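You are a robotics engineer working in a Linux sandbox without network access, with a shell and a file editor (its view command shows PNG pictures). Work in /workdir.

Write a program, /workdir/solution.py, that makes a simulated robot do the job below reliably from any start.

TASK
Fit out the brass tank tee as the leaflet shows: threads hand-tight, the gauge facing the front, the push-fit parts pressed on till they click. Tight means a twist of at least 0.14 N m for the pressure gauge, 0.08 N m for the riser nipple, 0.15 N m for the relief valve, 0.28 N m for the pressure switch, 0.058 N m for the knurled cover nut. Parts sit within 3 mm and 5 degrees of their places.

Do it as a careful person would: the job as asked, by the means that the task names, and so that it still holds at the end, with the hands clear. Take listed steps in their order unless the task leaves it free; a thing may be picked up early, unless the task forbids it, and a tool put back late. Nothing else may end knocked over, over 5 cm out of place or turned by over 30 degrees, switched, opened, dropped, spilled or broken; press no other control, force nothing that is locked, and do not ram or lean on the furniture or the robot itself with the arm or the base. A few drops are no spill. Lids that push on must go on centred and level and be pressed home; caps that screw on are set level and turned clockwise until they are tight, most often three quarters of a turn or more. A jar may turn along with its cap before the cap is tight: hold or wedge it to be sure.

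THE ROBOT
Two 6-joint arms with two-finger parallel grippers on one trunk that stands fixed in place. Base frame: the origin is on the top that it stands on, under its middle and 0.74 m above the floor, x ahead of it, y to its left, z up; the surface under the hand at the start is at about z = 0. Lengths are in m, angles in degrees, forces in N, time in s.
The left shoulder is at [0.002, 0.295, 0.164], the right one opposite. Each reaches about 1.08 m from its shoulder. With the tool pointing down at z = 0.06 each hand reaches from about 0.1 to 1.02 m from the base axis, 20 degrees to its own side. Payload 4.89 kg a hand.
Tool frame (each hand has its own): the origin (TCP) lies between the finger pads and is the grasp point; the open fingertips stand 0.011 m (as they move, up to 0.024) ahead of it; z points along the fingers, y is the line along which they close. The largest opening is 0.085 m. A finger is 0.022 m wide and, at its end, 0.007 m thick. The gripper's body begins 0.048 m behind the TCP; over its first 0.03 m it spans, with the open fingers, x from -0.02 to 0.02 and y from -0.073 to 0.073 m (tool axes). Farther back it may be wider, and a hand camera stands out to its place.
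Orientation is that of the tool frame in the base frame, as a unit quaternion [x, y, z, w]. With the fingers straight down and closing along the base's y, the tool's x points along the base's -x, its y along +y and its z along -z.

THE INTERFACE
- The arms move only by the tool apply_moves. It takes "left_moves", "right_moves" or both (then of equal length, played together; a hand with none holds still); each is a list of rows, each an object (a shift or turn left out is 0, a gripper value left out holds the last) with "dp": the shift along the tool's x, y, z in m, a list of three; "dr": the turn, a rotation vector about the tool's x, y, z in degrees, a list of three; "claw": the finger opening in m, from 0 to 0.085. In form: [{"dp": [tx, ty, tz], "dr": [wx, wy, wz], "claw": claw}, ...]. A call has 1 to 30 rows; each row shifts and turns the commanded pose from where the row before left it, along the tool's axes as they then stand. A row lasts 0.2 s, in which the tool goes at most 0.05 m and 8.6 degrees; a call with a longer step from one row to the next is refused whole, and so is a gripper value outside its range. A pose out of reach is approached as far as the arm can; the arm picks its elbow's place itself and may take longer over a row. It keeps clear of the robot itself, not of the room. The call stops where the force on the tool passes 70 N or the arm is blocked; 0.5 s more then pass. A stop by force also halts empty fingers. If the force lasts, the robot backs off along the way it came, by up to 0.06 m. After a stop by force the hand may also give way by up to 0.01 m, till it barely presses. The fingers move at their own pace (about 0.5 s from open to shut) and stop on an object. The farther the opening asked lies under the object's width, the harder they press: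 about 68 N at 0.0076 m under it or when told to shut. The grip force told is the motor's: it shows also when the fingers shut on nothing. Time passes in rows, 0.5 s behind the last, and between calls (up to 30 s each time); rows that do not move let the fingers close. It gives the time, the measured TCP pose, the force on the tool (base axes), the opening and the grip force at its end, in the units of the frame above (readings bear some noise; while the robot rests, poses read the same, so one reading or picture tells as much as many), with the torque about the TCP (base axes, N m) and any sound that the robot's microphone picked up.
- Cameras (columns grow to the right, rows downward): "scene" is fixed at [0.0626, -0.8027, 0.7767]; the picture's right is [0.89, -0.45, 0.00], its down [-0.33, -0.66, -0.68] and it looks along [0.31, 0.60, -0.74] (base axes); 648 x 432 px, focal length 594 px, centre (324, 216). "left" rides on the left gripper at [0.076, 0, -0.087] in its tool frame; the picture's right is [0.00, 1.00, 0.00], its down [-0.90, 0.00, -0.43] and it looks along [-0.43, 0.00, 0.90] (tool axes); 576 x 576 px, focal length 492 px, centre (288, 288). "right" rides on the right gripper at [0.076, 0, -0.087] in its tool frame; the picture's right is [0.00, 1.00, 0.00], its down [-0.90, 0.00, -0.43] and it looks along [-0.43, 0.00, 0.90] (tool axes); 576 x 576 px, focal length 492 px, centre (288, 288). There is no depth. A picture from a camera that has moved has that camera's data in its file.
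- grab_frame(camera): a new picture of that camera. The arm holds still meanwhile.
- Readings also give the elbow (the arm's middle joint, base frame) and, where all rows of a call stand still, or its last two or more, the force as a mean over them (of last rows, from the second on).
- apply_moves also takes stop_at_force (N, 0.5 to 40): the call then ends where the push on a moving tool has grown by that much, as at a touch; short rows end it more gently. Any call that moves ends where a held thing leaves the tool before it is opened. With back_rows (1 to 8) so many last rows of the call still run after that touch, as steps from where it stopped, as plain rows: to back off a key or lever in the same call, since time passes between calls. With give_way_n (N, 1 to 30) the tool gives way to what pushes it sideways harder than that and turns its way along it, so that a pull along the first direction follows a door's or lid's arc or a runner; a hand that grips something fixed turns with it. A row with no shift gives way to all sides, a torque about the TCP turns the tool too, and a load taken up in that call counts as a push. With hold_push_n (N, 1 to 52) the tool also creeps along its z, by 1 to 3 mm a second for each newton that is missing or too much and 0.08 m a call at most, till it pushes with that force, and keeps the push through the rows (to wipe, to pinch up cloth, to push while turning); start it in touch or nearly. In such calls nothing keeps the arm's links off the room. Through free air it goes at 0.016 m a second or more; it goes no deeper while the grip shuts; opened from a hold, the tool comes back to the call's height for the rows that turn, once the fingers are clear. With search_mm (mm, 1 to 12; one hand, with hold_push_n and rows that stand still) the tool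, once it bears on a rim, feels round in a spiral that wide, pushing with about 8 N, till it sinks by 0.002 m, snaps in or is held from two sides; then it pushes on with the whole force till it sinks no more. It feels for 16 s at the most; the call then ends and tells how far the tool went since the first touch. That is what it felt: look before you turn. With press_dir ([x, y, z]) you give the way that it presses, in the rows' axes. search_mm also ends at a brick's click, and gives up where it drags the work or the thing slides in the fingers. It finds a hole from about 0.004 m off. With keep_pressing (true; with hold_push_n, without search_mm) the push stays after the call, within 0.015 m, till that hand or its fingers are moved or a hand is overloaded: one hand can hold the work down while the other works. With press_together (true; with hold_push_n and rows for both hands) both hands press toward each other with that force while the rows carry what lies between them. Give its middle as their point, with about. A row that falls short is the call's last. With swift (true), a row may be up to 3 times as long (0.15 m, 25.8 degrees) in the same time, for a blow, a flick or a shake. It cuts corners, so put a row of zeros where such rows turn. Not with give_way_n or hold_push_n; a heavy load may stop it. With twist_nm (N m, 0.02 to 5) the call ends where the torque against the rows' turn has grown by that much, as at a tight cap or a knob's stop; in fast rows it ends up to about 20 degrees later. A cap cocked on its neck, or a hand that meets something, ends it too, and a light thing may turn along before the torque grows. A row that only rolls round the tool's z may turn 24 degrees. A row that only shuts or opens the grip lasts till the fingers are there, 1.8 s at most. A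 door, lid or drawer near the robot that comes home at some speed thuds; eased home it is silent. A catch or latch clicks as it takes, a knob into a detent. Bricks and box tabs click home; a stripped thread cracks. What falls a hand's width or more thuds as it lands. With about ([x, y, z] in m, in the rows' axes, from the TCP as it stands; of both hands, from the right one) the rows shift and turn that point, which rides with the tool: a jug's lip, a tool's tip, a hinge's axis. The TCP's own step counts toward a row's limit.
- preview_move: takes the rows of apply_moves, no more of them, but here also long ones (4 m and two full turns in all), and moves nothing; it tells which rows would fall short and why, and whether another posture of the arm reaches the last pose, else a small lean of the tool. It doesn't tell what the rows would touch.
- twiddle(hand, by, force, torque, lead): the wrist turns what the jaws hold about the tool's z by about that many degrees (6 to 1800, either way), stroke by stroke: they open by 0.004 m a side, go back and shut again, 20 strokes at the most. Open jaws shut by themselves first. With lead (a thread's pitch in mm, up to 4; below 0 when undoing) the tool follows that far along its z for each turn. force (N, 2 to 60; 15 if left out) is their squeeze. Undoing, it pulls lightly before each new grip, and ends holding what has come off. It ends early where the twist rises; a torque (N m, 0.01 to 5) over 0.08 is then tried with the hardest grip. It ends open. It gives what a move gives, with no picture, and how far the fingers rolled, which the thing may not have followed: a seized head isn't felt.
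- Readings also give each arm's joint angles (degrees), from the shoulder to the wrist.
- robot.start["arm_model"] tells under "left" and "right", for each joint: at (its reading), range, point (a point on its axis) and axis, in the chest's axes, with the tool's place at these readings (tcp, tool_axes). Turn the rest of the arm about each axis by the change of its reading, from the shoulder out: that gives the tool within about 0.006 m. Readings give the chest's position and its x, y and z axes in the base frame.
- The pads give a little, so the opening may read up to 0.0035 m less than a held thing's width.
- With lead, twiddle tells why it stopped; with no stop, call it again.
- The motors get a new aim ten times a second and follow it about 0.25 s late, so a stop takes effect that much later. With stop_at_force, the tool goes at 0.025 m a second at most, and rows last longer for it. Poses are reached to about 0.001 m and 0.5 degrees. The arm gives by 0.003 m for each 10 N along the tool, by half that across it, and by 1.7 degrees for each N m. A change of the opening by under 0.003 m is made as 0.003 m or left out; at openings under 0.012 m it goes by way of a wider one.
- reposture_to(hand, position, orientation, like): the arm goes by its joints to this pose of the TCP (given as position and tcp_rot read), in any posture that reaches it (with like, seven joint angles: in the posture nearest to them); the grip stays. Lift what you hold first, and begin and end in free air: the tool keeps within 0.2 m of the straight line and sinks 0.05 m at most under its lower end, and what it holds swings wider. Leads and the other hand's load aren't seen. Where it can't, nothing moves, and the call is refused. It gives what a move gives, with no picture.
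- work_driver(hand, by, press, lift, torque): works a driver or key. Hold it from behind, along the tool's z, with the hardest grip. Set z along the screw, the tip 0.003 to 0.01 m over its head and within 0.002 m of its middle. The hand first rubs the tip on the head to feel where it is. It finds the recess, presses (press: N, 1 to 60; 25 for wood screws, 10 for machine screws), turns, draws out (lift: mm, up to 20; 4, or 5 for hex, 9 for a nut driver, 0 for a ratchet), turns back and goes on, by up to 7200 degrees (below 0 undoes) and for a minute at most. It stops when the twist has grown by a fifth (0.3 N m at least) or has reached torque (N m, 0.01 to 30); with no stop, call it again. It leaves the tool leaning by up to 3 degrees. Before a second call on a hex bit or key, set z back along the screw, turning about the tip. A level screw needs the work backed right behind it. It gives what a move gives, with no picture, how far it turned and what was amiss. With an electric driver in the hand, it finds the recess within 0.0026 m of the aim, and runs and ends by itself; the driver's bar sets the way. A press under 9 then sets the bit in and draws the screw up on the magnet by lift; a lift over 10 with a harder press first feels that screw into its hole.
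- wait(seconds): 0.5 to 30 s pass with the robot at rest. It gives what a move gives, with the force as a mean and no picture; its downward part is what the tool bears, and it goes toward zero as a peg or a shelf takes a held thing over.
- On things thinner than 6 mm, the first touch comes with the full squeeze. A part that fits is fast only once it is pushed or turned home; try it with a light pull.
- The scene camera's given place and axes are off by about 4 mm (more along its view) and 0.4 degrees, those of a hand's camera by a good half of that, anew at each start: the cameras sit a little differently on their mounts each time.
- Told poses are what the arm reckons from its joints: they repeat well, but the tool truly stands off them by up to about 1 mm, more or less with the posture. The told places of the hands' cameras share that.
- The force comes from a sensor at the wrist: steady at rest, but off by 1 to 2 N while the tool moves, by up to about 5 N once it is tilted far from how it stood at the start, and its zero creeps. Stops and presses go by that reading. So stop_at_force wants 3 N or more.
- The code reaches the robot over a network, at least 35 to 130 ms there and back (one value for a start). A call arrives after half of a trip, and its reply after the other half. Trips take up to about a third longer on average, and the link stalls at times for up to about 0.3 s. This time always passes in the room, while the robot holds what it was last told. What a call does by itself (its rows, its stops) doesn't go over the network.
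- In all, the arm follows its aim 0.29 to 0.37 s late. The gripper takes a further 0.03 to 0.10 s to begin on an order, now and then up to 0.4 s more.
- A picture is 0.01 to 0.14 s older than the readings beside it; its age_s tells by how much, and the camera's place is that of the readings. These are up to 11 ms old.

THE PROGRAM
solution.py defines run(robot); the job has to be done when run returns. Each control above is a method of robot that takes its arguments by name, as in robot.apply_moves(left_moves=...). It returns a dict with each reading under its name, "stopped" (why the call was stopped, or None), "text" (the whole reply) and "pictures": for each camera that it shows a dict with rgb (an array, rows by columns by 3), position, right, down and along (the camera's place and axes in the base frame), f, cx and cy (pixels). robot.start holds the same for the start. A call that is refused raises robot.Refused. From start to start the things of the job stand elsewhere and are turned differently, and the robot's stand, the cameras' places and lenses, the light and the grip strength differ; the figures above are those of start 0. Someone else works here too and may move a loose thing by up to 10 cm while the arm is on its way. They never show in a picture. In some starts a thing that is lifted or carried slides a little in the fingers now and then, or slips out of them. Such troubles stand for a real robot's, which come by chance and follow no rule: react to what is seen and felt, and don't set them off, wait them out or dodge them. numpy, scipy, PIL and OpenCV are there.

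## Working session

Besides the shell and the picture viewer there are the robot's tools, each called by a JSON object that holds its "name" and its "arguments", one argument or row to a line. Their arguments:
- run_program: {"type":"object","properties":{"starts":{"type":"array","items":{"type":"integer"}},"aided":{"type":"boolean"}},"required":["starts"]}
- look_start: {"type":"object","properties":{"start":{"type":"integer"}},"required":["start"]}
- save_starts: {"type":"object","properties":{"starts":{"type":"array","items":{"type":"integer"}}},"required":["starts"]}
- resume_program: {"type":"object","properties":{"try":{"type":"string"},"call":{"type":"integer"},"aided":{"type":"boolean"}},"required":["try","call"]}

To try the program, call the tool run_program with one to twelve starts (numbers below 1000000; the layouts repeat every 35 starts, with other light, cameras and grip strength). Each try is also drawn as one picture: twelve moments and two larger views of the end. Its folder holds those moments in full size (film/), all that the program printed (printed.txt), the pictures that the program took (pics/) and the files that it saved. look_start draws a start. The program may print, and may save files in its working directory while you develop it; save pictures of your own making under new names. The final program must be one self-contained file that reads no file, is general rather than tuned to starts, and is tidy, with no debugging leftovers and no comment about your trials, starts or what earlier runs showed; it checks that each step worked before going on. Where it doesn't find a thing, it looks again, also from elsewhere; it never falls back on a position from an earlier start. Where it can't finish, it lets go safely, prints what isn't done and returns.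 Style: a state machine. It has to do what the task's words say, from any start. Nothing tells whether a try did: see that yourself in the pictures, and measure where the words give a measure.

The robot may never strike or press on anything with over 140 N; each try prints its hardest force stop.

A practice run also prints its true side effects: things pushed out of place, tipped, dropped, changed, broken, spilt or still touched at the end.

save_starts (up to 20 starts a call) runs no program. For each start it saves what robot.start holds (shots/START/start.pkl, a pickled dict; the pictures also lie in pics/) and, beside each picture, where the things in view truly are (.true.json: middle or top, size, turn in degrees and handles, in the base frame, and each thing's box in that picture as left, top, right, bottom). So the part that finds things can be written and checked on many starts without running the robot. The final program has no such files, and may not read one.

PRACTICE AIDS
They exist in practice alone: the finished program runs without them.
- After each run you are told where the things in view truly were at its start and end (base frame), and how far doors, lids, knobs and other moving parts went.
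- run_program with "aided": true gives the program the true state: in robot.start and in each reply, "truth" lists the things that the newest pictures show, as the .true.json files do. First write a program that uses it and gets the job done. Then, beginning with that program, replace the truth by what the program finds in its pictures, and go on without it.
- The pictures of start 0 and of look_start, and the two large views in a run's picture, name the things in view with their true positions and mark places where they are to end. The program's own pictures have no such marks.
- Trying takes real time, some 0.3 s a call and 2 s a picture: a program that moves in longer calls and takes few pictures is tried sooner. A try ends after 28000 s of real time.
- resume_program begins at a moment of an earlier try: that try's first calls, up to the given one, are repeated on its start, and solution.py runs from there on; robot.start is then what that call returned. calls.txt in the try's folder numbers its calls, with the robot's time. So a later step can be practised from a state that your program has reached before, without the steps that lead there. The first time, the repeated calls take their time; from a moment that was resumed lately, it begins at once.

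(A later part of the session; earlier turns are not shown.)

```bash
cd /workdir; cat src/d_motion.py src/e_vision.py
```

```text
# ---------------------------------------------------------------- moving

# Kept clear at all times: the bench top, the walls, the shelf, the camera post and the arms' feet.
ROOM = [
    block('wood', 4000, 4000, (-100, 0)), block('wood', (750, 1500), 4000, 4000), block('wood', 4000, (780, 1500), 4000),
    block('wood', (612, 1500), 4000, (555, 1500)), drum('dark', 110, (0, 60), at=(-10, 0, 0)), block('dark', (-100, 90), 70, (0, 115)),
    *Shape([drum('dark', 46, (0, 750))]).placed(shift(0.01, 0, 0.1) @ turn(Y, -14)),
    *(drum('dark', 152, (0, 45), at=(60, y, 0)) for y in (-420, 420))]
# Kept clear until the leaflet and the racks have been found.
UNSEEN = {'leaflet': block('grey', (370, 900), 1100, (0, 280)), 'left rack': block('wood', (200, 600), (0, 350), (0, 112)),
          'right rack': block('wood', (200, 600), (-600, -250), (0, 120))}
PARKING = np.array([(pan, lean, 85 - lean, 85, 0, 0) for pan in (35, 50, 20, 70, 5, 95, 125, -15) for lean in (-20, -40)], float)
LINK_GAP, TRAVEL_GAP, CLOSE_GAP = 0.008, 0.014, 0.0015


@dataclass(eq=False)
class Thing:
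    """Something on the bench. While it is held, hold is its pose in the tool frame."""
    name: str
    shape: Shape
    pose: np.ndarray = None
    hold: np.ndarray = None
    upset: bool = False  # whether it may have fallen, and lie any way up


class Hand:
    """One arm with its gripper and camera. It keeps track of the commanded pose."""

    def __init__(self, cell, name):
        self.cell, self.name = cell, name
        self.arm = Arm(cell.robot.start['arm_model'][name], np.array(cell.robot.start['chest position']))
        self.pose = self.measured
        self.load = None
        self.mount = np.eye(4)  # how its camera truly sits, against how it is told to
        self.clicked = False

    def reading(self, key):
        return self.cell.reply[f'{self.name}_{key}']

    @property
    def measured(self):
        pose = shift(*self.reading('position'))
        pose[:3, :3] = Rotation.from_quat(self.reading('tcp_rot')).as_matrix()
        return pose

    @property
    def joints(self):
        return self.arm.joints(self.reading('joint angles'))

    @property
    def opening(self):
        return min(self.reading('grip_width'), 0.085)

    @property
    def other(self):
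        return next(hand for hand in self.cell.hands if hand is not self)

    def balls(self, joints, opening=None, hold=None):
        """Centres and radii of the balls of links, gripper and load, in this order."""
        tool = gripper_balls(self.opening if opening is None else opening)
        if hold is not None:
            shape, pose = hold
            points = apply(pose, shape.skin(0.012)[0])
            tool = np.r_[tool, np.c_[points, np.full(len(points), 0.003)]]
        poses, links = self.arm.forward(joints)
        carried = tool[:, :3] @ poses[:, :3, :3].transpose(0, 2, 1) + poses[:, None, :3, 3]
        return np.concatenate([links, carried], axis=1), np.r_[self.arm.radii, tool[:, 3]]

    def room(self, joints, gap, opening=None, hold=None, without=(), alone=False):
        """Spare clearance beyond the shoulder at each row of joints. With alone, the other arm is taken to make way."""
        joints = np.atleast_2d(joints)
        spare = np.full(len(joints), -1.0)
        valid = ~np.isnan(joints).any(1)
        if not valid.any():
            return spare
        centres, radii = self.balls(joints[valid], opening, hold)
        link = np.r_[self.arm.link, np.full(len(radii) - len(self.arm.link), 8)]
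        padded = radii + np.where(link < 8, LINK_GAP, gap)
        moving, outer, inner = link > 0, link >= 5, link <= 2
        things = self.cell.obstacles(*without).distances(centres[:, link > 1].reshape(-1, 3)).min(0)
        gaps = [things.reshape(len(centres), -1) - padded[link > 1]]
        others, other_radii = self.other.balls(self.other.joints)
        count = (self.other.arm.link == 0).sum() if alone else len(other_radii)
        pairs = [(moving, others[:, :count], other_radii[:count] + 0.012), (outer, centres[:, inner], radii[inner] + 0.012),
                 (link == 8, centres[:, link == 4], radii[link == 4] + 0.01)]
        for mine, theirs, their_radii in pairs:
            apart = np.linalg.norm(centres[:, mine, None] - theirs[:, None], axis=3)
            gaps.append((apart - their_radii).min(2) - padded[mine])
        spare[valid] = np.concatenate(gaps, axis=1).min(1)
        return spare

    def can_pan(self, joints):
        """Whether the shoulder housing clears everything on the way round to these joints."""
        links = self.arm.forward(np.linspace(self.joints, joints, 30))[1][:, self.arm.link == 1]
        spare = self.cell.obstacles().distances(links.reshape(-1, 3)).min(0).reshape(30, -1).min(1)
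        return spare.min() >= min(Arm.LINKS[1][0] + LINK_GAP, spare[0] - 0.001)

    def send(self, rows, **options):
        reply = self.cell.call('apply_moves', **{f'{self.name}_moves': rows}, **options)
        self.clicked |= 'heard: snap' in reply['text']
        if self.load and ('left the tool' in (reply['stopped'] or '') or self.opening < 0.004):
            thing, self.load, self.pose = self.load, None, self.measured
            thing.pose, thing.hold, thing.upset = None, None, True
            raise Setback(f'the {thing.name} slipped out of the fingers')
        return reply['stopped']

    def follow(self, poses, **options):
        """Run through poses, one a row. Returns why it was stopped, or None."""
        for first in range(0, len(poses), 28):
            rows = []
            for pose in poses[first:first + 28]:
                step = inverse(self.pose) @ pose
                rows.append({'dp': step[:3, 3].tolist(), 'dr': rotation_vector(step).tolist()})
                self.pose = pose
            stopped = self.send(rows + [{}] * (not options), **options)
            error = deviation(self.pose, self.measured)
            astray = np.linalg.norm(error[:3]) > 0.003 or np.linalg.norm(error[3:]) > 1.5
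            if stopped or 'hold_push_n' in options:
                self.pose = self.measured
            elif not options:
                self.pose = self.pose @ nudge(error * (1.0 if astray else 0.3))
            if stopped:
                return stopped
        return None

    def line(self, pose, stride=0.03, sweep=6.0, **options):
        return self.follow(between(self.pose, pose, stride, sweep), **options)

    def grip(self, opening):
        self.send([{'claw': float(np.clip(opening, 0, 0.085))}])

    def swing(self, *stations):
        """Rows of joints through the stations, spaced to suit the rows of a move."""
        path = []
        for start, end in zip(stations, stations[1:]):
            if np.abs(end - start).max() < 0.2:
                continue
            poses = self.arm.forward(np.linspace(start, end, 13))[0]
            stride = np.linalg.norm(np.diff(poses[:, :3, 3], axis=0), axis=1).max()
            sweep = Rotation.from_matrix(poses[:-1, :3, :3].transpose(0, 2, 1) @ poses[1:, :3, :3]).magnitude().max()
            count = int(12 * max(stride / 0.035, np.degrees(sweep) / 7.5)) + 1
            path.append(np.linspace(start, end, count + 1)[1:])
        return path

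    def raised(self, joints, height):
        pose = self.arm.forward(joints)[0][0]
        lifted = self.arm.solve(shift(z=max(0.0, height - pose[2, 3])) @ pose)[0]
        return joints if np.isnan(lifted).any() else lifted

    def route(self, goal):
        """Legs of a free way to the goal joints: direct, over the top, or by a detour."""
        start = self.joints
        hold = self.load and (self.load.shape, self.load.hold)
        ends = self.room([start, goal], TRAVEL_GAP, hold=hold) - 0.001
        for attempt in range(120):
            height = (0.0, 0.2, 0.28, 0.36, 0.44)[attempt % 5]
            via = [self.raised(start, height), self.raised(goal, height)]
            if attempt >= 5:
                middle = (via[0] + via[1]) / 2 + self.cell.dice.normal(size=6) * [25, 18, 22, 0, 0, 30]
                middle[3:5] = middle[1] + middle[2], 0
                via.insert(1, np.clip(middle, *JOINT_RANGE))
            legs = self.swing(start, *via, goal)
            path = np.concatenate([[start], *legs])
            easing = 0.002 * np.arange(len(path))
            least = np.minimum(0, np.minimum(ends[0] + easing, ends[1] + easing[::-1]))
            if (self.room(path, TRAVEL_GAP, hold=hold) >= least).all() and all(map(self.can_pan, via)):
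                return legs
        return None

    def make_way(self, spots, radii, gap=0.05):
        """Park this arm clear of the balls that the other one needs."""
        def spare(joints):
            centres, own = self.balls(joints)
            moving = slice((self.arm.link == 0).sum(), None)
            return (np.linalg.norm(centres[0, moving, None] - spots, axis=2) - radii - own[moving, None]).min()

        if spare(self.joints) > gap:
            return
        places = PARKING * [-self.arm.side, 1, 1, 1, 1, 1]
        places = places[self.room(places, TRAVEL_GAP) > 0]
        for goal in sorted(places, key=lambda joints: -min(spare(joints), 0.1)):
            legs = self.route(goal)
            if legs is not None:
                return self.run(legs)

    def run(self, legs):
        for leg in legs:
            poses = self.arm.forward(leg)[0]
            stopped = self.follow(np.r_[between(self.pose, poses[0], 0.045, 8.0), poses[1:]])
            if stopped or np.linalg.norm(self.pose[:3, 3] - poses[-1, :3, 3]) > 0.006:
                raise Setback(f'the {self.name} arm did not get there: {stopped}')

    def travel(self, pose, then=(), sight=np.empty((0, 3))):
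        """Go to a pose through free air, once the other arm is clear of it, of the poses in then and of a line of sight."""
        joints = self.arm.solve(np.array([pose, *then]))
        if np.isnan(joints[0]).any():
            raise Setback(f'out of reach of the {self.name} arm')
        centres, radii = self.balls(np.r_[joints[~np.isnan(joints[:, 0])], np.linspace(self.joints, joints[0], 5)[1:-1]])
        self.other.make_way(np.r_[centres.reshape(-1, 3), sight], np.r_[np.tile(radii, len(centres)), np.zeros(len(sight))])
        legs = self.route(joints[0])
        if legs is None:
            raise Setback(f'no free way for the {self.name} arm')
        self.run(legs)


class Cell:
    """The robot, its latest readings and what is known of the bench."""

    def __init__(self, robot):
        self.robot, self.reply = robot, robot.start
        self.dice = np.random.default_rng(0)
        self.things = {name: Thing(name, shape) for name, shape in SHAPES.items()}
        self.hands = [Hand(self, 'left'), Hand(self, 'right')]

    def call(self, tool, **arguments):
        try:
            self.reply = {**self.reply, **getattr(self.robot, tool)(**arguments)}
        except self.robot.Refused as refusal:
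            raise Setback(f'{tool} was refused: {refusal}') from None
        return self.reply

    def scenery(self, *without):
        """All that is known to stand on the bench."""
        known = [t for t in self.things.values() if t.pose is not None and t.hold is None and t not in without]
        return Shape(ROOM + [solid for thing in known for solid in thing.shape.placed(thing.pose)])

    def obstacles(self, *without):
        unseen = [solid for name, solid in UNSEEN.items() if self.things[name].pose is None]
        return Shape(self.scenery(*without).solids + unseen)


# ---------------------------------------------------------------- seeing

# Spans of lightness, blueness and redness, as logarithms relative to the bench's wood.
TINTS = {
    'brass': ((-2.2, 0.3), (-2.0, -0.3), (-0.2, 0.55)),
    'grey': ((-1.4, 0.6), (0.14, 0.6), (-0.3, 0.0)),
    'dark': ((-4.0, -0.7), (0.05, 0.7), (-0.35, 0.08)),
    'blue': ((-3.0, 0.1), (0.52, 2.0), (-1.0, 0.05)),
    'red': ((-2.2, 0.1), (-0.7, 0.3), (0.55, 1.5)),
}
# How far a fit may be expected to move a pose: along x, y, z in m and about them in degrees.
UPRIGHT = (0.01, 0.01, 0.0001, 0.05, 0.05, 15)
TIPPED = (0.01, 0.01, 0.001, 6, 6, 15)
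MOUNTING = (0.002, 0.002, 0.004, 0.3, 0.3, 0.3)
HINT, SURE = 0.27, 0.42  # likenesses: worth a closer look, and taken as found


def sample(image, pixels):
    flat = np.asarray(pixels, np.float32).reshape(-1, 2)
    rows = np.resize(flat, (-(-len(flat) // 1024), 1024, 2))
    values = cv2.remap(image, rows, None, cv2.INTER_LINEAR, borderMode=cv2.BORDER_REPLICATE)
    return values.reshape(-1, *image.shape[2:])[:len(flat)].reshape(pixels.shape[:-1] + image.shape[2:])


class View:
    """What a hand's camera can see while its arm has the given joints."""

    def __init__(self, hand, joints):
        lens = hand.cell.robot.start['pictures'][hand.name]
        self.focal, self.centre = lens['f'], np.array([lens['cx'], lens['cy']]) - 0.5
        self.hand, self.told = hand, hand.arm.forward(joints)[0][0] @ CAMERA_MOUNT
        self.balls, self.radii = hand.balls(joints)

    @property
    def pose(self):
        return self.told @ self.hand.mount

    @property
    def eye(self):
        return self.pose[:3, 3]

    def project(self, points):
        local = (points - self.eye) @ self.pose[:3, :3]
        return local[..., :2] / np.maximum(local[..., 2:], 1e-3) * self.focal + self.centre

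    def frames(self, pixels):
        return (np.abs(pixels - self.centre) < self.centre - 4).all(-1)

    def shows(self, points, others, margin=-0.0004):
        """Whether points lie in the picture, hidden neither by the robot nor by other things."""
        balls, radii, rays = self.balls[0] - self.eye, self.radii + 0.0015, points - self.eye
        along = unit(rays) @ balls.T
        inside = radii ** 2 - (balls ** 2).sum(1) + along ** 2
        enter = along - np.sqrt(np.abs(inside))
        hidden = (inside > 0) & (enter > 0.02) & (enter < np.linalg.norm(rays, axis=1)[:, None])
        return self.frames(self.project(points)) & ~hidden.any(1) & others.in_sight(self.eye, points, -margin)


class Picture(View):
    """A picture from a hand's camera as the robot stands now."""

    def __init__(self, hand, data=None):
        super().__init__(hand, hand.joints)
        data = data or hand.cell.call('grab_frame', camera=hand.name)['pictures'][hand.name]
        self.image = cv2.GaussianBlur(data['rgb'].astype(np.float32), (0, 0), 0.6)
        self.told = shift(*data['position'])
        self.told[:3, :3] = Rotation.from_matrix(np.c_[data['right'], data['down'], data['along']]).as_matrix()
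        balls, radii = hand.other.balls(hand.other.joints)
        self.balls, self.radii = np.concatenate([self.balls, balls], axis=1), np.r_[self.radii, radii]

    @cached_property
    def tints(self):
        """For each colour, how well each pixel fits it, from 0 to 1. Glare passes for brass."""
        smooth = cv2.GaussianBlur(self.image, (0, 0), 0.8)
        red, green, blue = np.log(smooth + 8).transpose(2, 0, 1)
        traits = np.stack([(red + green) / 2, blue - (red + green) / 2, red - green], axis=2)
        wood = traits[(np.abs(traits[..., 1:] - [-0.38, 0.17]) < [0.2, 0.15]).all(2)]
        if len(wood):
            traits -= np.median(wood[wood[:, 0] >= np.median(wood[:, 0])], axis=0)
        traits[..., 1] += np.interp(traits[..., 0], (-2.0, -0.5, 0.0, 0.3), (0.25, 0, 0, -0.35)) * (traits[..., 1] < 0.05)
        maps = {}
        for name, spans in TINTS.items():
            low, high = np.float32(spans).T
            maps[name] = np.clip(0.5 + (np.minimum(traits - low, high - traits) / np.float32([0.4, 0.16, 0.1])).min(2), 0, 1)
        glare = np.clip(np.maximum((smooth[..., 0] - 234) / 18, (traits[..., 0] - 0.18) / 0.12), 0, 0.8)
        maps['brass'] = cv2.morphologyEx(np.maximum(maps['brass'], glare), cv2.MORPH_CLOSE, np.ones((3, 3)))
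        return maps

    def spots(self, colour, height, spacing):
        """Grid points at a height on which the picture shows a colour."""
        pixels = 2.0 * np.argwhere(self.tints[colour][::2, ::2] > 0.7)[:, ::-1]
        rays = np.c_[(pixels - self.centre) / self.focal, np.ones(len(pixels))] @ self.pose[:3, :3].T
        rays = rays[unit(rays)[:, 2] < -0.25]
        points = self.eye + rays * (height - self.eye[2]) / rays[:, 2:]
        return np.unique(np.round(points * [1, 1, 0] / spacing), axis=0) * spacing + height * Z

    def colouring(self, shape, poses, others=None):
        """How well the colours agree with a shape at each pose, up to 1; its colour all around it counts against it."""
        total, weight = np.zeros(len(poses)), np.full(len(poses), 1e-9)
        views = np.einsum('nji,nj->ni', poses[:, :3, :3], self.eye - poses[:, :3, 3]) - shape.middle
        bearing = (views @ BEARINGS.T).argmax(1)
        for colour in shape.looks.keys() & TINTS.keys():
            points, normals, showing = shape.looks[colour]
            # Upright faces mirror the bench, which spoils a grey.
            facing = showing[bearing] * (np.clip(poses[:, 2, :3] @ normals.T, 0.15, 1) if colour == 'grey' else 1)
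            placed = points @ poses[:, :3, :3].transpose(0, 2, 1) + poses[:, None, :3, 3]
            pixels = self.project(placed)
            shown = self.frames(pixels) if others is None else self.shows(placed.reshape(-1, 3), others).reshape(facing.shape)
            damping = np.sqrt(facing.sum(1) + 2)
            total += (facing * shown * (2 * sample(self.tints[colour], pixels) - 1)).sum(1) / damping
            weight += (facing * np.where(shown, 1, 0.5)).sum(1) / damping
        centres = poses[:, :3, :3] @ shape.middle + poses[:, :3, 3]
        ring = self.project(centres[:, None] + 0.7 * shape.size * RING[::4, :2] @ self.pose[:3, :2].T)
        return total / weight - 0.6 * (sample(self.tints[shape.colour], ring) * self.frames(ring)).mean(1)

    def outline(self, shape, pose, others):
        """The points and directions of a shape's edges that the picture shows."""
        distance = np.linalg.norm(apply(pose, shape.middle) - self.eye)
        points, ways = shape.outline(apply(inverse(pose), self.eye), max(3 * distance / self.focal, shape.size / 120))
        points, ways = apply(pose, points), ways @ pose[:3, :3].T
        shown = self.shows(points, others)
        return points[shown], ways[shown]

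    def edges(self, points, ways, reach):
        """For each point of an outline: its normal in the picture, the offset to a real edge, and that edge's contrast."""
        pixels = self.project(points)
        along = unit(self.project(points + 1e-4 * ways) - pixels)
        normals = along[:, ::-1] * [1, -1]
        offsets = np.arange(-reach - 1.5, reach + 1.6, 0.5)
        line = pixels[:, None] + normals[:, None] * offsets[:, None]
        profile = sum(sample(self.image, line + k * along[:, None]) for k in (-1, 0, 1)) / 3
        slope = np.linalg.norm(profile[:, 4:] - profile[:, :-4], axis=2)
        before, here, after, offsets = slope[:, :-2], slope[:, 1:-1], slope[:, 2:], offsets[3:-3]
        contrast = here / (profile[:, 3:-3].mean(2) + 25) * ((here > before) & (here >= after))
        best = np.arange(len(points)), (np.sqrt(contrast) * np.exp(-(offsets / reach) ** 2)).argmax(1)
        finer = 0.25 * (before - after)[best] / np.minimum((before - 2 * here + after)[best], -1e-6)
        return normals, offsets[best[1]] + np.clip(finer, -0.25, 0.25), contrast[best]

    def leverage(self, points, normals, frame):
        """Pixels that outline points move along their normals for a unit of each of a frame's six freedoms."""
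        moved = [apply(frame @ nudge(step) @ inverse(frame), points) for step in 1e-4 * np.eye(6)]
        return ((self.project(np.array(moved)) - self.project(points)) * normals).sum(2).T / 1e-4

    def support(self, shape, pose, others):
        """The share of a shape's outline on which the picture has an edge."""
        points, ways = self.outline(shape, pose, others)
        if len(points) < 12:
            return 0.0
        _, offsets, contrast = self.edges(points, ways, 4)
        return np.mean(np.exp(-(offsets / 1.5) ** 2) * np.clip(contrast / 0.15, 0, 1))

    def likeness(self, shape, pose, others):
        """How surely the picture shows a shape at a pose, by colours and edges, from 0 to 1."""
        return np.sqrt(max(self.colouring(shape, pose[None], others)[0] + 0.25, 0) / 1.25) * self.support(shape, pose, others)

    def confirms(self, shape, pose, others):
        """Whether a shape shows where it is expected, even if in shade or glare."""
        return self.likeness(shape, pose, others) > HINT or self.support(shape, pose, others) > 0.5


def fit(shape, pose, pictures, others, spread, slack, axes=np.eye(4), calibrate=False):
    """Move a shape, by up to about slack, till its outline lies on edges; with calibrate, the camera's mount too."""
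    frame = shift(*apply(pose, shape.middle) - axes[:3, 3]) @ axes
    hand, state, fitted = pictures[0].hand, np.zeros(12), pose
    stiffness = np.diag(1 / np.r_[spread, MOUNTING if calibrate else np.full(6, 1e-9)] ** 2)
    state[6:] = calibrate * deviation(np.eye(4), hand.mount)
    widest = slack * pictures[0].focal / np.linalg.norm(frame[:3, 3] - pictures[0].eye)
    for reach in np.geomspace(max(widest, 4), 2.5, 6):
        rows, offsets, weights = [], [], []
        for picture in pictures:
            points, ways = picture.outline(shape, fitted, others)
            if len(points):
                normals, offset, contrast = picture.edges(points, ways, reach)
                rows.append(np.c_[picture.leverage(points, normals, frame), -picture.leverage(points, normals, picture.pose)])
                offsets.append(offset)
                weights.append(np.clip(contrast / 0.25, 0, 1) * min(1, 60 / len(points)))
        if not rows:
            break
        rows, offsets, weights, step = np.concatenate(rows), np.concatenate(offsets), np.concatenate(weights), np.zeros(12)
        for _ in range(6):
            weighted = rows.T * weights / (1 + ((offsets - rows @ step) / (0.3 * reach)) ** 2) ** 2
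            step = np.linalg.solve(weighted @ rows + stiffness, weighted @ offsets - stiffness @ state)
        state += step
        fitted = frame @ nudge(state[:6]) @ inverse(frame) @ pose
        if calibrate:
            hand.mount = nudge(state[6:])
    return fitted


def refit(shape, pose, picture, others, spread, slack, axes=np.eye(4)):
    """The better of a narrow and a wide fit."""
    fits = [fit(shape, pose, [picture], others, spread, reach, axes) for reach in (slack / 4, slack)]
    return max(fits, key=lambda fitted: picture.likeness(shape, fitted, others))


def spun(shape, pose, picture, others, spread):
    """A sided shape turned about its axis, and end for end if it lies, to where it fits best."""
    middle = shift(z=shape.middle[2])
    ends = [np.eye(4)] + [middle @ turn(X, 180) @ inverse(middle)] * int(abs(pose[2, 2]) < 0.3)
    poses = np.array([pose @ end @ turn(Z, yaw) for end in ends for yaw in range(0, 360, 6)])
    lowest = (poses[:, 2, :3] @ shape.corners.T).min(1) + poses[:, 2, 3]
    best = (picture.colouring(shape, poses) - (lowest < -0.004)).argmax()
    return max(pose, fit(shape, poses[best], [picture], others, spread, 0.003), key=lambda p: picture.likeness(shape, p, others))


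def guesses(shape, rests, yaws, picture, others, allowed):
    """Rough poses at which the colours of a picture agree with a shape in one of its rests."""
    spacing, anchor = min(shape.size / 9, 0.015), shape.looks[shape.colour][0].mean(0)
    poses = []
    for rest in rests:
        spots = picture.spots(shape.colour, apply(rest, anchor)[2], spacing)
        spots = spots[allowed(spots)]
        spots = spots[picture.shows(spots, others, 0.004)]
        for yaw in (0,) if shape.plain and abs(rest[2, 2]) > 0.99 else yaws:
            turned = turn(Z, yaw) @ rest
            poses.append(np.tile(turned, (len(spots), 1, 1)))
            poses[-1][:, :3, 3] += spots - apply(turned, anchor)
    poses = np.concatenate(poses)
    if not len(poses):
        return []
    scores = np.concatenate([picture.colouring(shape, poses[k:k + 2000]) for k in range(0, len(poses), 2000)])
    centres, rough = poses[:, :3, :3] @ anchor + poses[:, :3, 3], []
    for _ in range(5):
        if scores.max() < -0.15:
            break
        here = np.flatnonzero(np.linalg.norm(centres - centres[scores.argmax()], axis=1) < min(shape.size, 0.1) / 2)
        here = here[np.argsort(-scores[here])]
        firsts = np.sort(np.unique(poses[here, 2, :3].round(2), axis=0, return_index=True)[1])
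        rough += list(poses[here[firsts[:2 + len(rests) // 4]]])
        scores[here] = -1
    for index, pose in enumerate(rough):
        for scale in (1, 1, 0.5, 0.3):
            centre, steps = shift(*apply(pose, anchor)), scale * NEIGHBOURS * [spacing / 2, spacing / 2, 0.4 * (yaws[1] - yaws[0])]
            near = np.array([shift(x, y) @ centre @ turn(Z, yaw) @ inverse(centre) @ pose for x, y, yaw in steps])
            rough[index] = pose = near[picture.colouring(shape, near).argmax()]
    return rough


def sightings(shape, poses, picture, others):
    """Rough poses fitted to the edges of a picture: (likeness, pose), the best first."""
    found = []
    for pose in poses:
        spread = UPRIGHT if abs(pose[2, 2]) > 0.99 else TIPPED
        pose = refit(shape, pose, picture, others, spread, min(shape.size / 6, 0.022))
        pose = spun(shape, pose, picture, others, spread) if shape.sided else pose
        if np.percentile(others.distances(apply(pose, shape.skin(shape.size / 12)[0])).min(0), 10) > -0.003:
            found.append((picture.likeness(shape, pose, others), pose))
    return sorted(found, key=lambda sighting: -sighting[0])
```

```bash
cd /workdir; cat src/f_plan.py src/g_find.py
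```

```text
# ---------------------------------------------------------------- choosing grips and places

APPROACH = 0.085


def grasp(height, yaw, lean=0.0, back=0.0):
    """A tool pose in a part's frame: aimed at its axis at a height, leaning about the closing line."""
    return shift(z=height) @ turn(Z, yaw) @ turn(Y, lean) @ DOWN @ shift(z=-back)


def jaw_opening(step):
    return min(0.085, step.width + 0.026)


def clear_approach(hand, pose, opening, thing, hold=None):
    """Whether the hand can come along its fingers to pose and leave upward."""
    poses = np.array([pose, pose @ shift(z=-0.03), shift(z=0.05) @ pose, pose @ shift(z=-APPROACH), shift(z=APPROACH) @ pose])
    joints = hand.arm.solve(poses)
    if np.isnan(joints).any() or np.ptp(joints, axis=0).max() > 60:
        return False
    return (hand.room(joints[0], CLOSE_GAP, opening, None, [thing], alone=True)[0] >= 0
            and hand.room(joints[1:], CLOSE_GAP, opening, hold, [thing], alone=True).min() >= 0 and hand.can_pan(joints[0]))


def strain(hand, pose):
    """How awkward a pose is for an arm: folded, stretched or rolled near its limit."""
    joints = hand.arm.solve(pose)[0]
    return ((joints[2] - 105) / 35) ** 2 + (joints[5] / 140) ** 4 + (joints[4] / 40) ** 2


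def fitting_grips(cell, step, seat):
    """Grips from above that serve both to pick the upright part and to fit it: (hand, grip, seat), best first."""
    thing, found = cell.things[step.part], []
    if thing.pose[2, 2] < 0.97:
        return []
    for hand in cell.hands:
        for yaw in step.jaws or np.arange(0, 360, 15) - heading(thing.pose):
            grip = grasp(step.hold, yaw)
            if not clear_approach(hand, thing.pose @ grip, jaw_opening(step), thing):
                continue
            spare = min(hand.room(hand.arm.solve(shift(z=0.012) @ thing.pose @ grip), 0, jaw_opening(step), None, [thing], True)[0], 0.012)
            for spin in range(0, 360, step.repeat or 45):
                end = seat @ turn(Z, spin)
                roll = hand.arm.solve(end @ grip)[0, 5]
                cost = strain(hand, thing.pose @ grip) + 2 * strain(hand, end @ grip) - 200 * spare
                cost += (step.joint == 'thread') * (roll / 150 + 5 * (roll > 130))
                if not np.isnan(cost):
                    found.append((cost, hand, grip, end))
    found.sort(key=lambda option: option[0])
    return (option[1:] for option in found if clear_approach(option[1], shift(z=0.012) @ option[3] @ option[2], step.width + 0.012, thing))


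def free_spots(cell, thing):
    """Bare places on the bench that an arm reaches with ease, the nearest first."""
    bench = cell.things['tee'].pose
    spots = apply(bench, list(product(np.arange(-0.2, 0.36, 0.04), np.arange(-0.6, 0.61, 0.04), [0.0])))
    space = cell.obstacles(thing).distances(spots + 0.03 * Z)[1:].min(0)
    radius = np.min([np.linalg.norm(spots - hand.arm.foot * [1, 1, 0], axis=1) for hand in cell.hands], axis=0)
    spots = spots[(space > 0.075) & (radius > 0.3) & (radius < 0.6)]
    return spots[np.argsort(np.linalg.norm(spots - thing.pose[:3, 3], axis=1))]


def righting_grips(cell, step):
    """Grips that bring a lying or awkwardly placed part to stand on a free spot: (hand, grip, place)."""
    thing, opening = cell.things[step.part], jaw_opening(step)
    up = thing.pose[2, :3]
    lying = up[2] < 0.7
    level = np.degrees(np.arctan2(up[1], up[0]))
    yaws = step.jaws or ((level, level + 180) if lying else np.arange(0, 360, 20))
    top = max(apply(s.pose, s.half * Z)[2] for s in thing.shape.solids)
    height = top - min(0.016, top / 2)
    leans = (55, -55, 45, -45, 65, -65, 75, -75, 35, -35) if lying else (0, 20, -20, 35, -35, 48, -48)
    for lean, hand, yaw in product(leans, sorted(cell.hands, key=lambda h: np.linalg.norm(h.arm.foot - thing.pose[:3, 3])), yaws):
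        grips = (grasp(height, yaw, lean, back) for back in np.arange(0.004, 0.027, 0.003))
        grip = next((g for g in grips if (thing.pose @ g)[2, 2] < -0.4 and clear_approach(hand, thing.pose @ g, opening, thing)), None)
        if grip is None:
            continue
        places = [shift(*spot) @ turn(Z, spin) for spot in free_spots(cell, thing)[:90:3] for spin in range(0, 360, 30)]
        costs = np.array([strain(hand, place @ grip) for place in places]) + np.arange(len(places)) / 120
        for index in np.argsort(costs)[:min(25, np.isfinite(costs).sum())]:
            if clear_approach(hand, places[index] @ grip, opening, thing, (thing.shape, inverse(grip))):
                yield hand, grip, places[index]
                break


# ---------------------------------------------------------------- finding

ANY_WAY, FACING = range(0, 360, 20), range(-30, 31, 10)


def look(cell, points, distance, others, hands=None, yaws=range(0, 360, 30), avoid=()):
    """A picture from a place that shows as many of the points as can be, and not from the places in avoid."""
    target, options = points.mean(0), []
    for hand in hands or cell.hands:
        stances = list(product(yaws, (10, -10, -25, 28), (1.0, 1.35) if distance < 0.4 else (1.0, 0.8)))
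        turns = [turn(Z, yaw) @ DOWN @ turn(Y, tilt) @ CAMERA_MOUNT for yaw, tilt, _ in stances]
        poses = [shift(*target) @ shift(*-camera[:3, 3]) @ camera @ shift(z=-distance * stance[2]) @ inverse(CAMERA_MOUNT)
                 for camera, stance in zip(turns, stances)]
        joints = hand.arm.solve(np.array(poses))
        for index in np.flatnonzero(hand.room(joints, TRAVEL_GAP, alone=True) >= 0):
            view, (_, tilt, scale) = View(hand, joints[index]), stances[index]
            shown = view.shows(points, others, 0.002).mean()
            effort = np.abs(joints[index] - hand.joints) @ [1, 0.5, 0.5, 0.3, 0.3, 0.2] + 300 * np.linalg.norm(target - hand.arm.foot)
            stale = sum(np.linalg.norm(view.eye - eye) < 0.5 * distance for eye in avoid)
            if shown > 0:
                options.append((shown - effort / 1500 - abs(tilt) / 300 - 0.4 * abs(scale - 1) - 0.4 * stale, view, joints[index]))
    options.sort(key=lambda option: -option[0])
    for _, view, joints in islice((option for option in options if option[1].hand.can_pan(option[2])), 8):
        with suppress(Setback):
            view.hand.travel(view.told @ inverse(CAMERA_MOUNT), sight=np.linspace(view.eye, target, 12))
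            return Picture(view.hand)
    return None


def on_bench(cell, points):
    tee = cell.things['tee'].pose
    flat = points[:, :2] if tee is None else apply(inverse(tee), points)[:, :2]
    low, high = ((0.0, -0.7), (0.75, 0.7)) if tee is None else BENCH
    return ((flat > low) & (flat < high)).all(1)


def sweep(cell, near, distance, album):
    """The album's pictures, then new ones till all the bench that can be seen has been, outward from near."""
    unseen = np.array(list(product(np.arange(-0.1, 0.71, 0.03), np.arange(-0.9, 0.9, 0.03), [0.012])))
    unseen = unseen[on_bench(cell, unseen) & (cell.scenery().distances(unseen)[1:].min(0) > 0.008)]
    for index in range(len(album) + 30):
        if index >= len(album):
            if not len(unseen):
                return
            apart = np.linalg.norm(unseen[:, None] - unseen, axis=2)
            worth = np.exp(-(apart / (0.4 * distance)) ** 2).sum(1) ** 0.5 / (0.3 + np.linalg.norm(unseen - near, axis=1))
            apart = apart[worth.argmax()]
            picture = look(cell, unseen[apart < 0.45 * distance], distance, cell.scenery())
            unseen = unseen[apart > (0.04 if picture else 0.1)]
            if picture is None:
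                continue
            album.append(picture)
        picture = album[min(index, len(album) - 1)]
        yield picture
        near_enough = np.linalg.norm(unseen - picture.eye, axis=1) < 1.35 * distance
        unseen = unseen[~(near_enough & picture.shows(unseen, cell.scenery(), 0.012))]


def locate(cell, thing, rests, yaws=ANY_WAY, shape=None, album=None, near=None):
    """Find a thing: pictures of the bench give hints, and a close look at each hint decides."""
    shape, near = shape or thing.shape, np.array([0.35, 0.0, 0.0]) if near is None else near
    thing.pose, others, refuted = None, cell.scenery(thing), []

    def seen(picture, *hints):
        rough = guesses(shape, rests, yaws, picture, others, lambda points: on_bench(cell, points))
        return sightings(shape, [*hints, *rough], picture, others)

    for picture in chain(sweep(cell, near, 0.52, [] if album is None else album), sweep(cell, near, 0.33, [])):
        for likeness, pose in seen(picture):
            centre, eyes = apply(pose, shape.middle), []
            if likeness < HINT or sum(np.linalg.norm(centre - spot) < 0.015 for spot in refuted) >= 1 + (likeness > SURE):
                continue
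            refuted.append(centre)
            while likeness > HINT and len(eyes) < 3:
                points = apply(pose, shape.skin(shape.size / 7)[0])
                close = look(cell, points[points[:, 2] > 0.004], np.clip(1.15 * shape.size, 0.22, 0.6), others, avoid=eyes)
                hint, around = pose, [shift(*step) @ pose for step in NEIGHBOURS[::3] * min(shape.size / 25, 0.015)]
                likeness, pose = (close and seen(close, *around) or [(0, None)])[0]
                if likeness > SURE and np.linalg.norm(apply(pose, shape.middle) - apply(hint, shape.middle)) < 0.015:
                    thing.pose = pose
                    return close
                eyes.append(close and close.eye)
    raise Setback(f'the {thing.name} was not found')


def calibrate(hand):
    """Learn how a hand's camera sits from pictures of the tee taken all round it. Returns the tee's pose."""
    cell, tee = hand.cell, hand.cell.things['tee']
    others, pictures = cell.scenery(tee), []
    points = apply(tee.pose @ shift(y=-0.04 * hand.arm.side, z=0.078), 0.02 * RING[::8] * [1, 4, 0])
    for yaw, distance in zip((0, 90, 180, 270), (0.21, 0.34, 0.21, 0.24)):
        pictures.append(look(cell, points, distance, others, [hand], (yaw, yaw - 20, yaw + 20)))
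    pictures, pose = [picture for picture in pictures if picture], tee.pose
    if len(pictures) >= 3:
        for slack in (0.006, 0.002):
            pose = fit(tee.shape, pose, pictures, others, UPRIGHT, slack, calibrate=True)
        if np.median([picture.support(tee.shape, pose, others) for picture in pictures]) > SURE:
            return pose
    hand.mount = np.eye(4)
    raise Setback(f'the {hand.name} camera could not be checked on the tee')


def loaded_rack(name):
    colour, slots = RACKS[name]
    return Shape(SHAPES[name].solids + [solid for part, slot in slots.items() for solid in SHAPES[part].placed(slot)], colour)


def survey(cell, album):
    """Find the tee, the leaflet and the racks with their parts."""
    things, level = cell.things, [np.eye(4)]
    for name in ('tee', 'leaflet'):
        if things[name].pose is None:
            locate(cell, things[name], level, FACING, album=album)
    for name, (_, slots) in RACKS.items():
        if things[name].pose is None:
            locate(cell, things[name], level, FACING, loaded_rack(name), album)
        for part, slot in slots.items():
            things[part].pose = things[name].pose @ slot
    poses = [calibrate(hand) for hand in cell.hands]
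    things['tee'].pose = poses[0] @ nudge(deviation(*poses) / 2)


def usual_rests(thing):
    """How a part may be found: standing, or lying if it is apt to; any way up once it has fallen."""
    rests = thing.shape.rests
    return rests if thing.upset else rests[:6] if thing.shape.sided else rests[:1]


def track(cell, thing, hand):
    """Check in a new picture that a thing is still where it was, and better its pose."""
    picture, others = Picture(hand), cell.scenery(thing)
    pose = refit(thing.shape, thing.pose, picture, others, UPRIGHT if abs(thing.pose[2, 2]) > 0.99 else TIPPED, 0.006)
    if not picture.confirms(thing.shape, pose, others):
        thing.pose = None
        raise Setback(f'the {thing.name} is no longer where it was')
    thing.pose = pose
```

```bash
cd /workdir; cat src/h_job.py; cat mk.sh lg.sh dev/spy.py dev/short.py
```

```text
# ---------------------------------------------------------------- the job

PATIENCE = 6       # setbacks with one part after which the job is given up
HOVER = 0.07       # height over its seat to which a part is brought
ROLL_END = 166     # the wrist turns this far either way
THREAD = 1080      # a pipe thread comes tight this many degrees after it has caught
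ENTRY = {'thread': 0.018, 'slip': 0.045, 'push': 0.035}  # height over the seat from which it is felt down
PRESS_OPENING = {'valve': 0.019, 'pipe': 0.011, 'cap': 0.0}
GRIPPED = (0.002, 0.0003, 0.0007, 0.1, 0.1, 0.1)
SLID = (0.005, 0.0003, 0.006, 0.5, 8, 0.3)


class Job:
    """The state machine. Each state returns the next; a Setback leads to recover."""

    def __init__(self, robot):
        self.cell, self.steps, self.setbacks = Cell(robot), list(STEPS), Counter()
        self.album = [Picture(hand, robot.start['pictures'][hand.name]) for hand in self.cell.hands]
        self.hand = self.grip = self.goal = self.origin = self.last_seen = None
        self.surveyed = self.righting = False

    @property
    def step(self):
        return self.steps[0]

    @property
    def thing(self):
        return self.cell.things[self.step.part]

    @property
    def seat(self):
        """Where the part goes in. The switch starts a little short, as the nipple gives under it."""
        return self.cell.things[self.step.base].pose @ shift(*self.step.seat) @ turn(Z, 2 * (self.step.part == 'switch'))

    def run(self):
        state = self.look_around
        while state:
            try:
                state = state()
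            except Setback as setback:
                print(f'{self.step.title}: {setback}')
                self.setbacks[self.step.part] += 1
                state = self.recover

    def look_around(self):
        for hand in self.cell.hands:
            hand.grip(0.085)
        survey(self.cell, self.album)
        self.surveyed = True
        for thing in sorted(self.cell.things.values(), key=lambda thing: -thing.shape.size):
            if thing.pose is None:
                with suppress(Setback):
                    locate(self.cell, thing, usual_rests(thing), album=self.album)
        self.album.clear()
        return self.find

    def find(self):
        if self.thing.pose is None:
            locate(self.cell, self.thing, usual_rests(self.thing), near=self.last_seen)
        self.last_seen = self.thing.pose[:3, 3]
        return self.choose_grip

    def choose_grip(self):
        """Take the part so that it can be fitted; failing that, so that it can first be stood on a free spot."""
        choice = next(iter(fitting_grips(self.cell, self.step, self.seat)), None)
        self.righting = choice is None
        choice = choice or next(righting_grips(self.cell, self.step), None)
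        if choice is None:
            self.thing.pose = None
            raise Setback('no grip reaches it')
        self.hand, self.grip, self.goal = choice
        return self.pick

    def pick(self):
        hand, thing, step = self.hand, self.thing, self.step
        planned = thing.pose @ self.grip
        hand.grip(jaw_opening(step))
        hand.travel(planned @ shift(z=-APPROACH), [planned])
        for _ in range(2):
            track(self.cell, thing, hand)
            error = deviation(planned, thing.pose @ self.grip)
            if np.linalg.norm(error[:3]) > 0.006 or np.linalg.norm(error[3:]) > 10:
                raise Setback('it has moved')
            if hand.line(thing.pose @ self.grip, 0.005, stop_at_force=8):
                thing.pose = None
                raise Setback('the fingers met something')
        hand.grip(0)
        if abs(hand.opening - step.width) > 0.004:
            thing.pose = None
            raise Setback('the fingers did not get it')
        self.origin, thing.hold, hand.load = thing.pose, inverse(self.grip), thing
        hand.line(shift(z=APPROACH) @ hand.pose, 0.02)
        return self.carry

    def carry(self):
        """Bring the part over its goal, and see how it sits in the fingers."""
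        hand, thing = self.hand, self.thing
        tool = self.goal @ self.grip
        self.last_seen = tool[:3, 3]
        hand.travel(shift(z=HOVER) @ tool, [tool @ turn(Z, roll) for roll in range(0, 360, 45)])
        picture, others, held = Picture(hand), self.cell.scenery(), hand.measured @ thing.hold
        fits = [refit(thing.shape, held, picture, others, np.add(spread, [0, 0, 0, 0, 0, 8 * thing.shape.sided]), slack, hand.measured)
                for spread, slack in ((GRIPPED, 0.003), (SLID, 0.008))]
        firm, slid = (picture.likeness(thing.shape, pose, others) for pose in fits)
        pose = fits[int(slid > firm + 0.06)]
        if not picture.confirms(thing.shape, pose, others):
            raise Setback('it does not sit right in the fingers')
        thing.hold = inverse(hand.measured) @ pose
        return self.set_down if self.righting else self.insert

    def lower(self, height, depth):
        """Feel the part down onto its goal. Returns how far above the goal it came to bear."""
        tool = self.goal @ inverse(self.thing.hold)
        self.hand.line(shift(z=height) @ tool, 0.01)
        if not self.hand.line(shift(z=-depth) @ tool, 0.002, stop_at_force=4):
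            raise Setback('it met nothing where it should')
        return self.height()

    def height(self):
        return (self.hand.measured @ self.thing.hold)[2, 3] - self.goal[2, 3]

    def let_go(self, pose):
        self.thing.pose, self.thing.hold, self.hand.load = pose, None, None
        self.hand.grip(jaw_opening(self.step))

    def set_down(self):
        self.lower(0.012, 0.012)
        self.let_go(self.goal)
        self.hand.line(self.hand.pose @ shift(z=-APPROACH), 0.02)
        track(self.cell, self.thing, self.hand)
        return self.find

    def insert(self):
        """Feel the part down, and feel round for the mouth if it bears on the rim."""
        hand, step = self.hand, self.step
        hand.clicked = False
        self.lower(ENTRY[step.joint], 0.012)
        if not self.entered():
            hand.follow([hand.pose] * 3, hold_push_n=15 if step.joint == 'push' else 8, search_mm=4)
            if not self.entered():
                raise Setback('it does not go in')
        return {'thread': self.tighten, 'push': self.press, 'slip': self.release}[step.joint]

    def entered(self):
        """Push lightly and tell whether the part is in. A thread that has caught cannot be turned back past its start."""
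        hand = self.hand
        hand.line(shift(z=-self.height() - 0.005) @ hand.pose, 0.002, stop_at_force=10)
        if self.step.joint != 'thread':
            return self.height() < 0.004
        if self.height() > 0.0095:
            return False
        start = hand.pose
        if self.turn_part(-10 if self.step.repeat else -24, 1, twist_nm=0.12):
            return True
        hand.line(start)
        return False

    def turn_part(self, degrees, stride, **options):
        """Turn the held part clockwise about its own axis."""
        axis = self.hand.pose @ self.thing.hold
        angles = np.linspace(0, degrees, int(np.ceil(abs(degrees) / stride)) + 1)[1:]
        return self.hand.follow([axis @ turn(Z, -angle) @ inverse(self.thing.hold) for angle in angles], **options)

    def tighten(self):
        """Turn stroke by stroke till the twist rises, slowly toward the end of the thread."""
        hand, step = self.hand, self.step
        turned, stop = wrap(heading(self.goal) - heading(hand.measured @ self.thing.hold)), -np.inf
        foot = (hand.measured @ self.thing.hold)[:3, 3]
        paces = [(600, 8), (3000, 4)] if step.part == 'nut' else [(THREAD - 22, 8), (THREAD + 15, 1.2), (THREAD + 400, 3)]
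        while turned < paces[-1][0] - 5:
            if hand.joints[5] > ROLL_END - 8:
                self.regrip(foot - step.pitch * turned / 360 * Z)
            roll, (until, stride) = hand.joints[5], next(pace for pace in paces if turned < pace[0] - 5)
            stopped = self.turn_part(min(ROLL_END - roll, until - turned), stride, twist_nm=step.twist)
            turned += hand.joints[5] - roll
            foot = foot + 0.00008 * np.clip(hand.reading('ft_force'), -10, 10) * [1, 1, 0]
            if stopped and 'torque' not in stopped:
                break
            if stopped and (abs(turned - THREAD) < 10 or turned - stop < 8):
                self.goal = self.goal @ turn(Z, -turned)
                return self.release
            stop = turned if stopped else stop
        raise Setback('it did not come tight')

    def regrip(self, foot):
        """Open, roll the wrist back to where the part can be held again, and shut on its axis."""
        hand, step = self.hand, self.step
        back = hand.joints[5] + ROLL_END
        back -= back % (360 // len(step.jaws)) if step.jaws else 0
        hand.load, wide = None, step.part in ('gauge', 'switch')
        hand.grip(0.07 if wide else step.width + 0.014)
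        tool = shift(*foot) @ grasp(step.hold, heading(hand.pose))
        self.thing.hold = inverse(tool) @ shift(*foot) @ turn(Z, heading(hand.pose @ self.thing.hold) - back)
        lift = 0.032 * (step.part == 'switch')
        hand.line(shift(z=lift) @ tool)
        hand.follow([shift(z=lift) @ tool @ turn(Z, -angle) for angle in np.linspace(0, back, int(back / 20) + 2)[1:]])
        hand.line(tool @ turn(Z, -back))
        hand.grip(0)
        if abs(hand.opening - step.width) > 0.004:
            raise Setback('the fingers did not get it again')

    def press(self):
        """Let go and push on the part's top with the fingertips till it clicks."""
        hand, shape, opening = self.hand, self.thing.shape, PRESS_OPENING[self.step.part]
        standing = hand.measured @ self.thing.hold
        self.let_go(self.goal)
        tool = shift(*standing[:2, 3], self.goal[2, 3]) @ grasp(shape.corners[:, 2].max() + fingertip(opening), heading(hand.pose))
        hand.line(shift(z=0.014) @ tool)
        hand.grip(opening)
        hand.line(shift(z=-0.006) @ tool, 0.002, stop_at_force=4)
        for force in (25, 38, 50, 52):
            if not hand.clicked:
                hand.follow([hand.pose] * 8, hold_push_n=force)
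        hand.line(shift(z=0.02) @ tool)
        if not hand.clicked:
            raise Setback('it did not click')
        return self.release

    def release(self):
        self.let_go(self.goal)
        self.hand.line(shift(z=0.06) @ self.hand.pose, 0.02)
        return self.check

    def check(self):
        track(self.cell, self.thing, self.hand)
        if np.linalg.norm(self.thing.pose[:3, 3] - self.goal[:3, 3]) > 0.004:
            raise Setback('it does not sit in its place')
        self.thing.pose = self.goal
        self.steps.pop(0)
        self.last_seen = None
        return self.find if self.steps else self.finish

    def lift(self):
        """Raise the held part gently. Returns False if it is fast."""
        return not self.hand.line(shift(z=0.04) @ self.hand.pose, 0.005, stop_at_force=12)

    def recover(self):
        """Leave a held part where it is fast, or else where it came from, and draw the hand back."""
        hand = self.hand
        try:
            if hand and hand.load:
                if self.lift():
                    self.goal = self.origin
                    hand.line(shift(z=0.04) @ hand.pose)
                    hand.travel(shift(z=HOVER) @ self.goal @ inverse(self.thing.hold))
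                    self.lower(0.035, 0.012)
                self.let_go(hand.measured @ self.thing.hold)
            elif hand:
                self.let_go(self.thing.pose)
            if hand:
                hand.line(hand.pose @ shift(z=-APPROACH), 0.02)
        except Setback as setback:
            print(f'{self.step.title}: {setback}')
            self.setbacks[self.step.part] += 1
            return self.recover if self.setbacks[self.step.part] < 2 * PATIENCE else self.finish
        self.hand = None
        if self.setbacks[self.step.part] >= PATIENCE:
            return self.finish
        return self.find if self.surveyed else self.look_around

    def finish(self):
        print('Not done: ' + ', '.join(step.title for step in self.steps) if self.steps else 'All parts are fitted.')


def run(robot):
    Job(robot).run()
#!/bin/bash
cd /workdir; cat src/[a-h]_*.py "$@" > solution.py; python3 -m py_compile solution.py
#!/bin/bash
# lg.sh RUN FROM_PATTERN LINES
sed -n "/$2/,\$p" /workdir/runs/$1/log.txt | grep -v "^    see" | head -${3:-40} | sed -E "s/the force on the tool changed by as much ?/STOPF/; s/the torque grew by the amount asked; the ?/STOPT/; s/\{'stop_at_force': ([0-9]+)\}/f\1/; s/\{'twist_nm': ([0-9.]+)\}/t\1/; s/, /,/g; s/ +/ /g; s/up\[ ?-?0\. -?0\. 1\. ?\]//; s/the (left|right) tool went since the first touch//; s/'//g" | cut -c1-${4:-200}


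# ================================================================ development logging (not part of the final program)
import pickle, time
np.set_printoptions(precision=4, suppress=True, linewidth=200)
LOG = open('log.txt', 'w'); T0 = time.time(); KNOWN = {}; PICS = []; JOB = []
TRUE = {'pressure gauge':'gauge','riser nipple':'nipple','relief valve':'relief','pressure switch':'switch','switch cover':'cover','knurled cover nut':'nut',
        'push-fit ball valve':'valve','blue pipe stub':'pipe','push-fit end cap':'cap','leaflet':'leaflet'}
def say(*a):
    LOG.write(' '.join(str(x) for x in a) + '\n'); LOG.flush()
def tr(k):
    t = KNOWN.get(k); return f"true {t['centre']} y{wrap(t['yaw'] + 90):.0f} t{t['tilt']} z{t['foot_top_z'][0]}" if t else ''
def ps(p):
    return None if p is None else f"{(p[:3, 3] * 1000).round(1)} y{heading(p):.1f} up{p[2, :3].round(2)}"
def wrapped(owner, name):
    def deco(f):
        old = owner[name] if isinstance(owner, dict) else getattr(owner, name)
        new = lambda *a, **k: f(old, *a, **k)
        new.__name__ = name
        owner.__setitem__(name, new) if isinstance(owner, dict) else setattr(owner, name, new)
    return deco
G = globals()
@wrapped(Cell, 'call')
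def _(old, cell, tool, **k):
    r = old(cell, tool, **k)
    for t in r.get('truth') or []:
        if t['name'] in TRUE: KNOWN[TRUE[t['name']]] = t
    if tool == 'apply_moves':
        h = 'left' if 'left_moves' in k else 'right'; o = {a: b for a, b in k.items() if not a.endswith('moves')}
        extra = [l for l in r['text'].split('\n') if l.startswith(('heard', 'stops so', 'the left tool', 'the right tool'))]
        if r['stopped'] or extra or 'hold_push_n' in o or 'twist_nm' in o:
            say('    .', h[0], o, f"p{r[h+'_position']} r{r[h+'_joint angles'][6]} F{r[h+'_ft_force']} M{r[h+'_moment'][2]} w{r[h+'_grip_width']}", (r['stopped'] or '').split('hand): ')[-1][:40], extra or '')
    return r
@wrapped(Picture, '__init__')
def _(old, self, hand, data=None):
    cell = hand.cell
    data = data or cell.call('grab_frame', camera=hand.name)['pictures'][hand.name]
    old(self, hand, data); self.n = len(PICS); job = JOB[0] if JOB else None
    PICS.append(dict(hand=hand.name, pic={**data, 'rgb': cv2.imencode('.jpg', data['rgb'][..., ::-1], [cv2.IMWRITE_JPEG_QUALITY, 97, cv2.IMWRITE_JPEG_SAMPLING_FACTOR, cv2.IMWRITE_JPEG_SAMPLING_FACTOR_444])[1]},
                     reply={k: v for k, v in cell.reply.items() if k not in ('pictures', 'arm_model', 'text')}, mounts=[h.mount for h in cell.hands], known=dict(KNOWN),
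                     things={k: (t.pose, t.hold) for k, t in cell.things.items()}, state=job and (job.now, job.steps and job.step.part)))
@wrapped(G, 'sightings')
def _(old, shape, poses, picture, *a):
    t = time.time(); r = old(shape, poses, picture, *a)
    name = next((k for k, s in SHAPES.items() if s is shape), 'rack')
    if r and r[0][0] > 0.15: say('    see', name, picture.n, [f'{l:.2f} {(p[:2, 3] * 1000).round().astype(int)}' for l, p in r[:3] if l > 0.15], f'{time.time() - t:.1f}s')
    return r
@wrapped(G, 'refit')
def _(old, shape, pose, picture, others, spread, slack, axes=np.eye(4)):
    p = old(shape, pose, picture, others, spread, slack, axes)
    if JOB[0].now not in ('look_around', 'find'):
        d = deviation(shift(*pose[:3, 3] - axes[:3, 3]) @ axes, p @ inverse(pose) @ shift(*pose[:3, 3] - axes[:3, 3]) @ axes)
        say('    fit', picture.n, f'L{picture.likeness(shape, p, others):.2f} s{picture.support(shape, p, others):.2f}', (d[:3] * 1000).round(1), d[3:].round(1), ps(p), tr(JOB[0].step.part))
    return p
@wrapped(G, 'locate')
def _(old, cell, thing, *a, **k):
    r = old(cell, thing, *a, **k); say('  located', thing.name, r.n, ps(thing.pose), tr(thing.name)); return r
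@wrapped(G, 'calibrate')
def _(old, hand):
    r = old(hand); d = deviation(np.eye(4), hand.mount); say('  calibrated', hand.name, (d[:3] * 1000).round(1), d[3:].round(2), ps(r)); return r
for name in [n for n, f in vars(Job).items() if callable(f) and f.__code__.co_argcount == 1 and n not in ('run', 'height', 'entered')]:
    @wrapped(Job, name)
    def _(old, job, name=name):
        job.now = name; say(name, job.steps and job.step.part, job.hand and job.hand.name, f"t={job.cell.reply['t']:.0f} real={time.time() - T0:.0f}")
        try: return old(job)
        except Setback as e: say('SETBACK', name, e, job.steps and tr(job.step.part)); raise
def run(robot):
    job = Job(robot); job.now = 'start'; JOB.append(job)
    try: job.run()
    finally:
        say('END', {k: tr(k) for k in KNOWN})
        pickle.dump(dict(start={k: v for k, v in robot.start.items()}, pics=PICS), open('pics.pkl', 'wb'))
PATIENCE = 3
```

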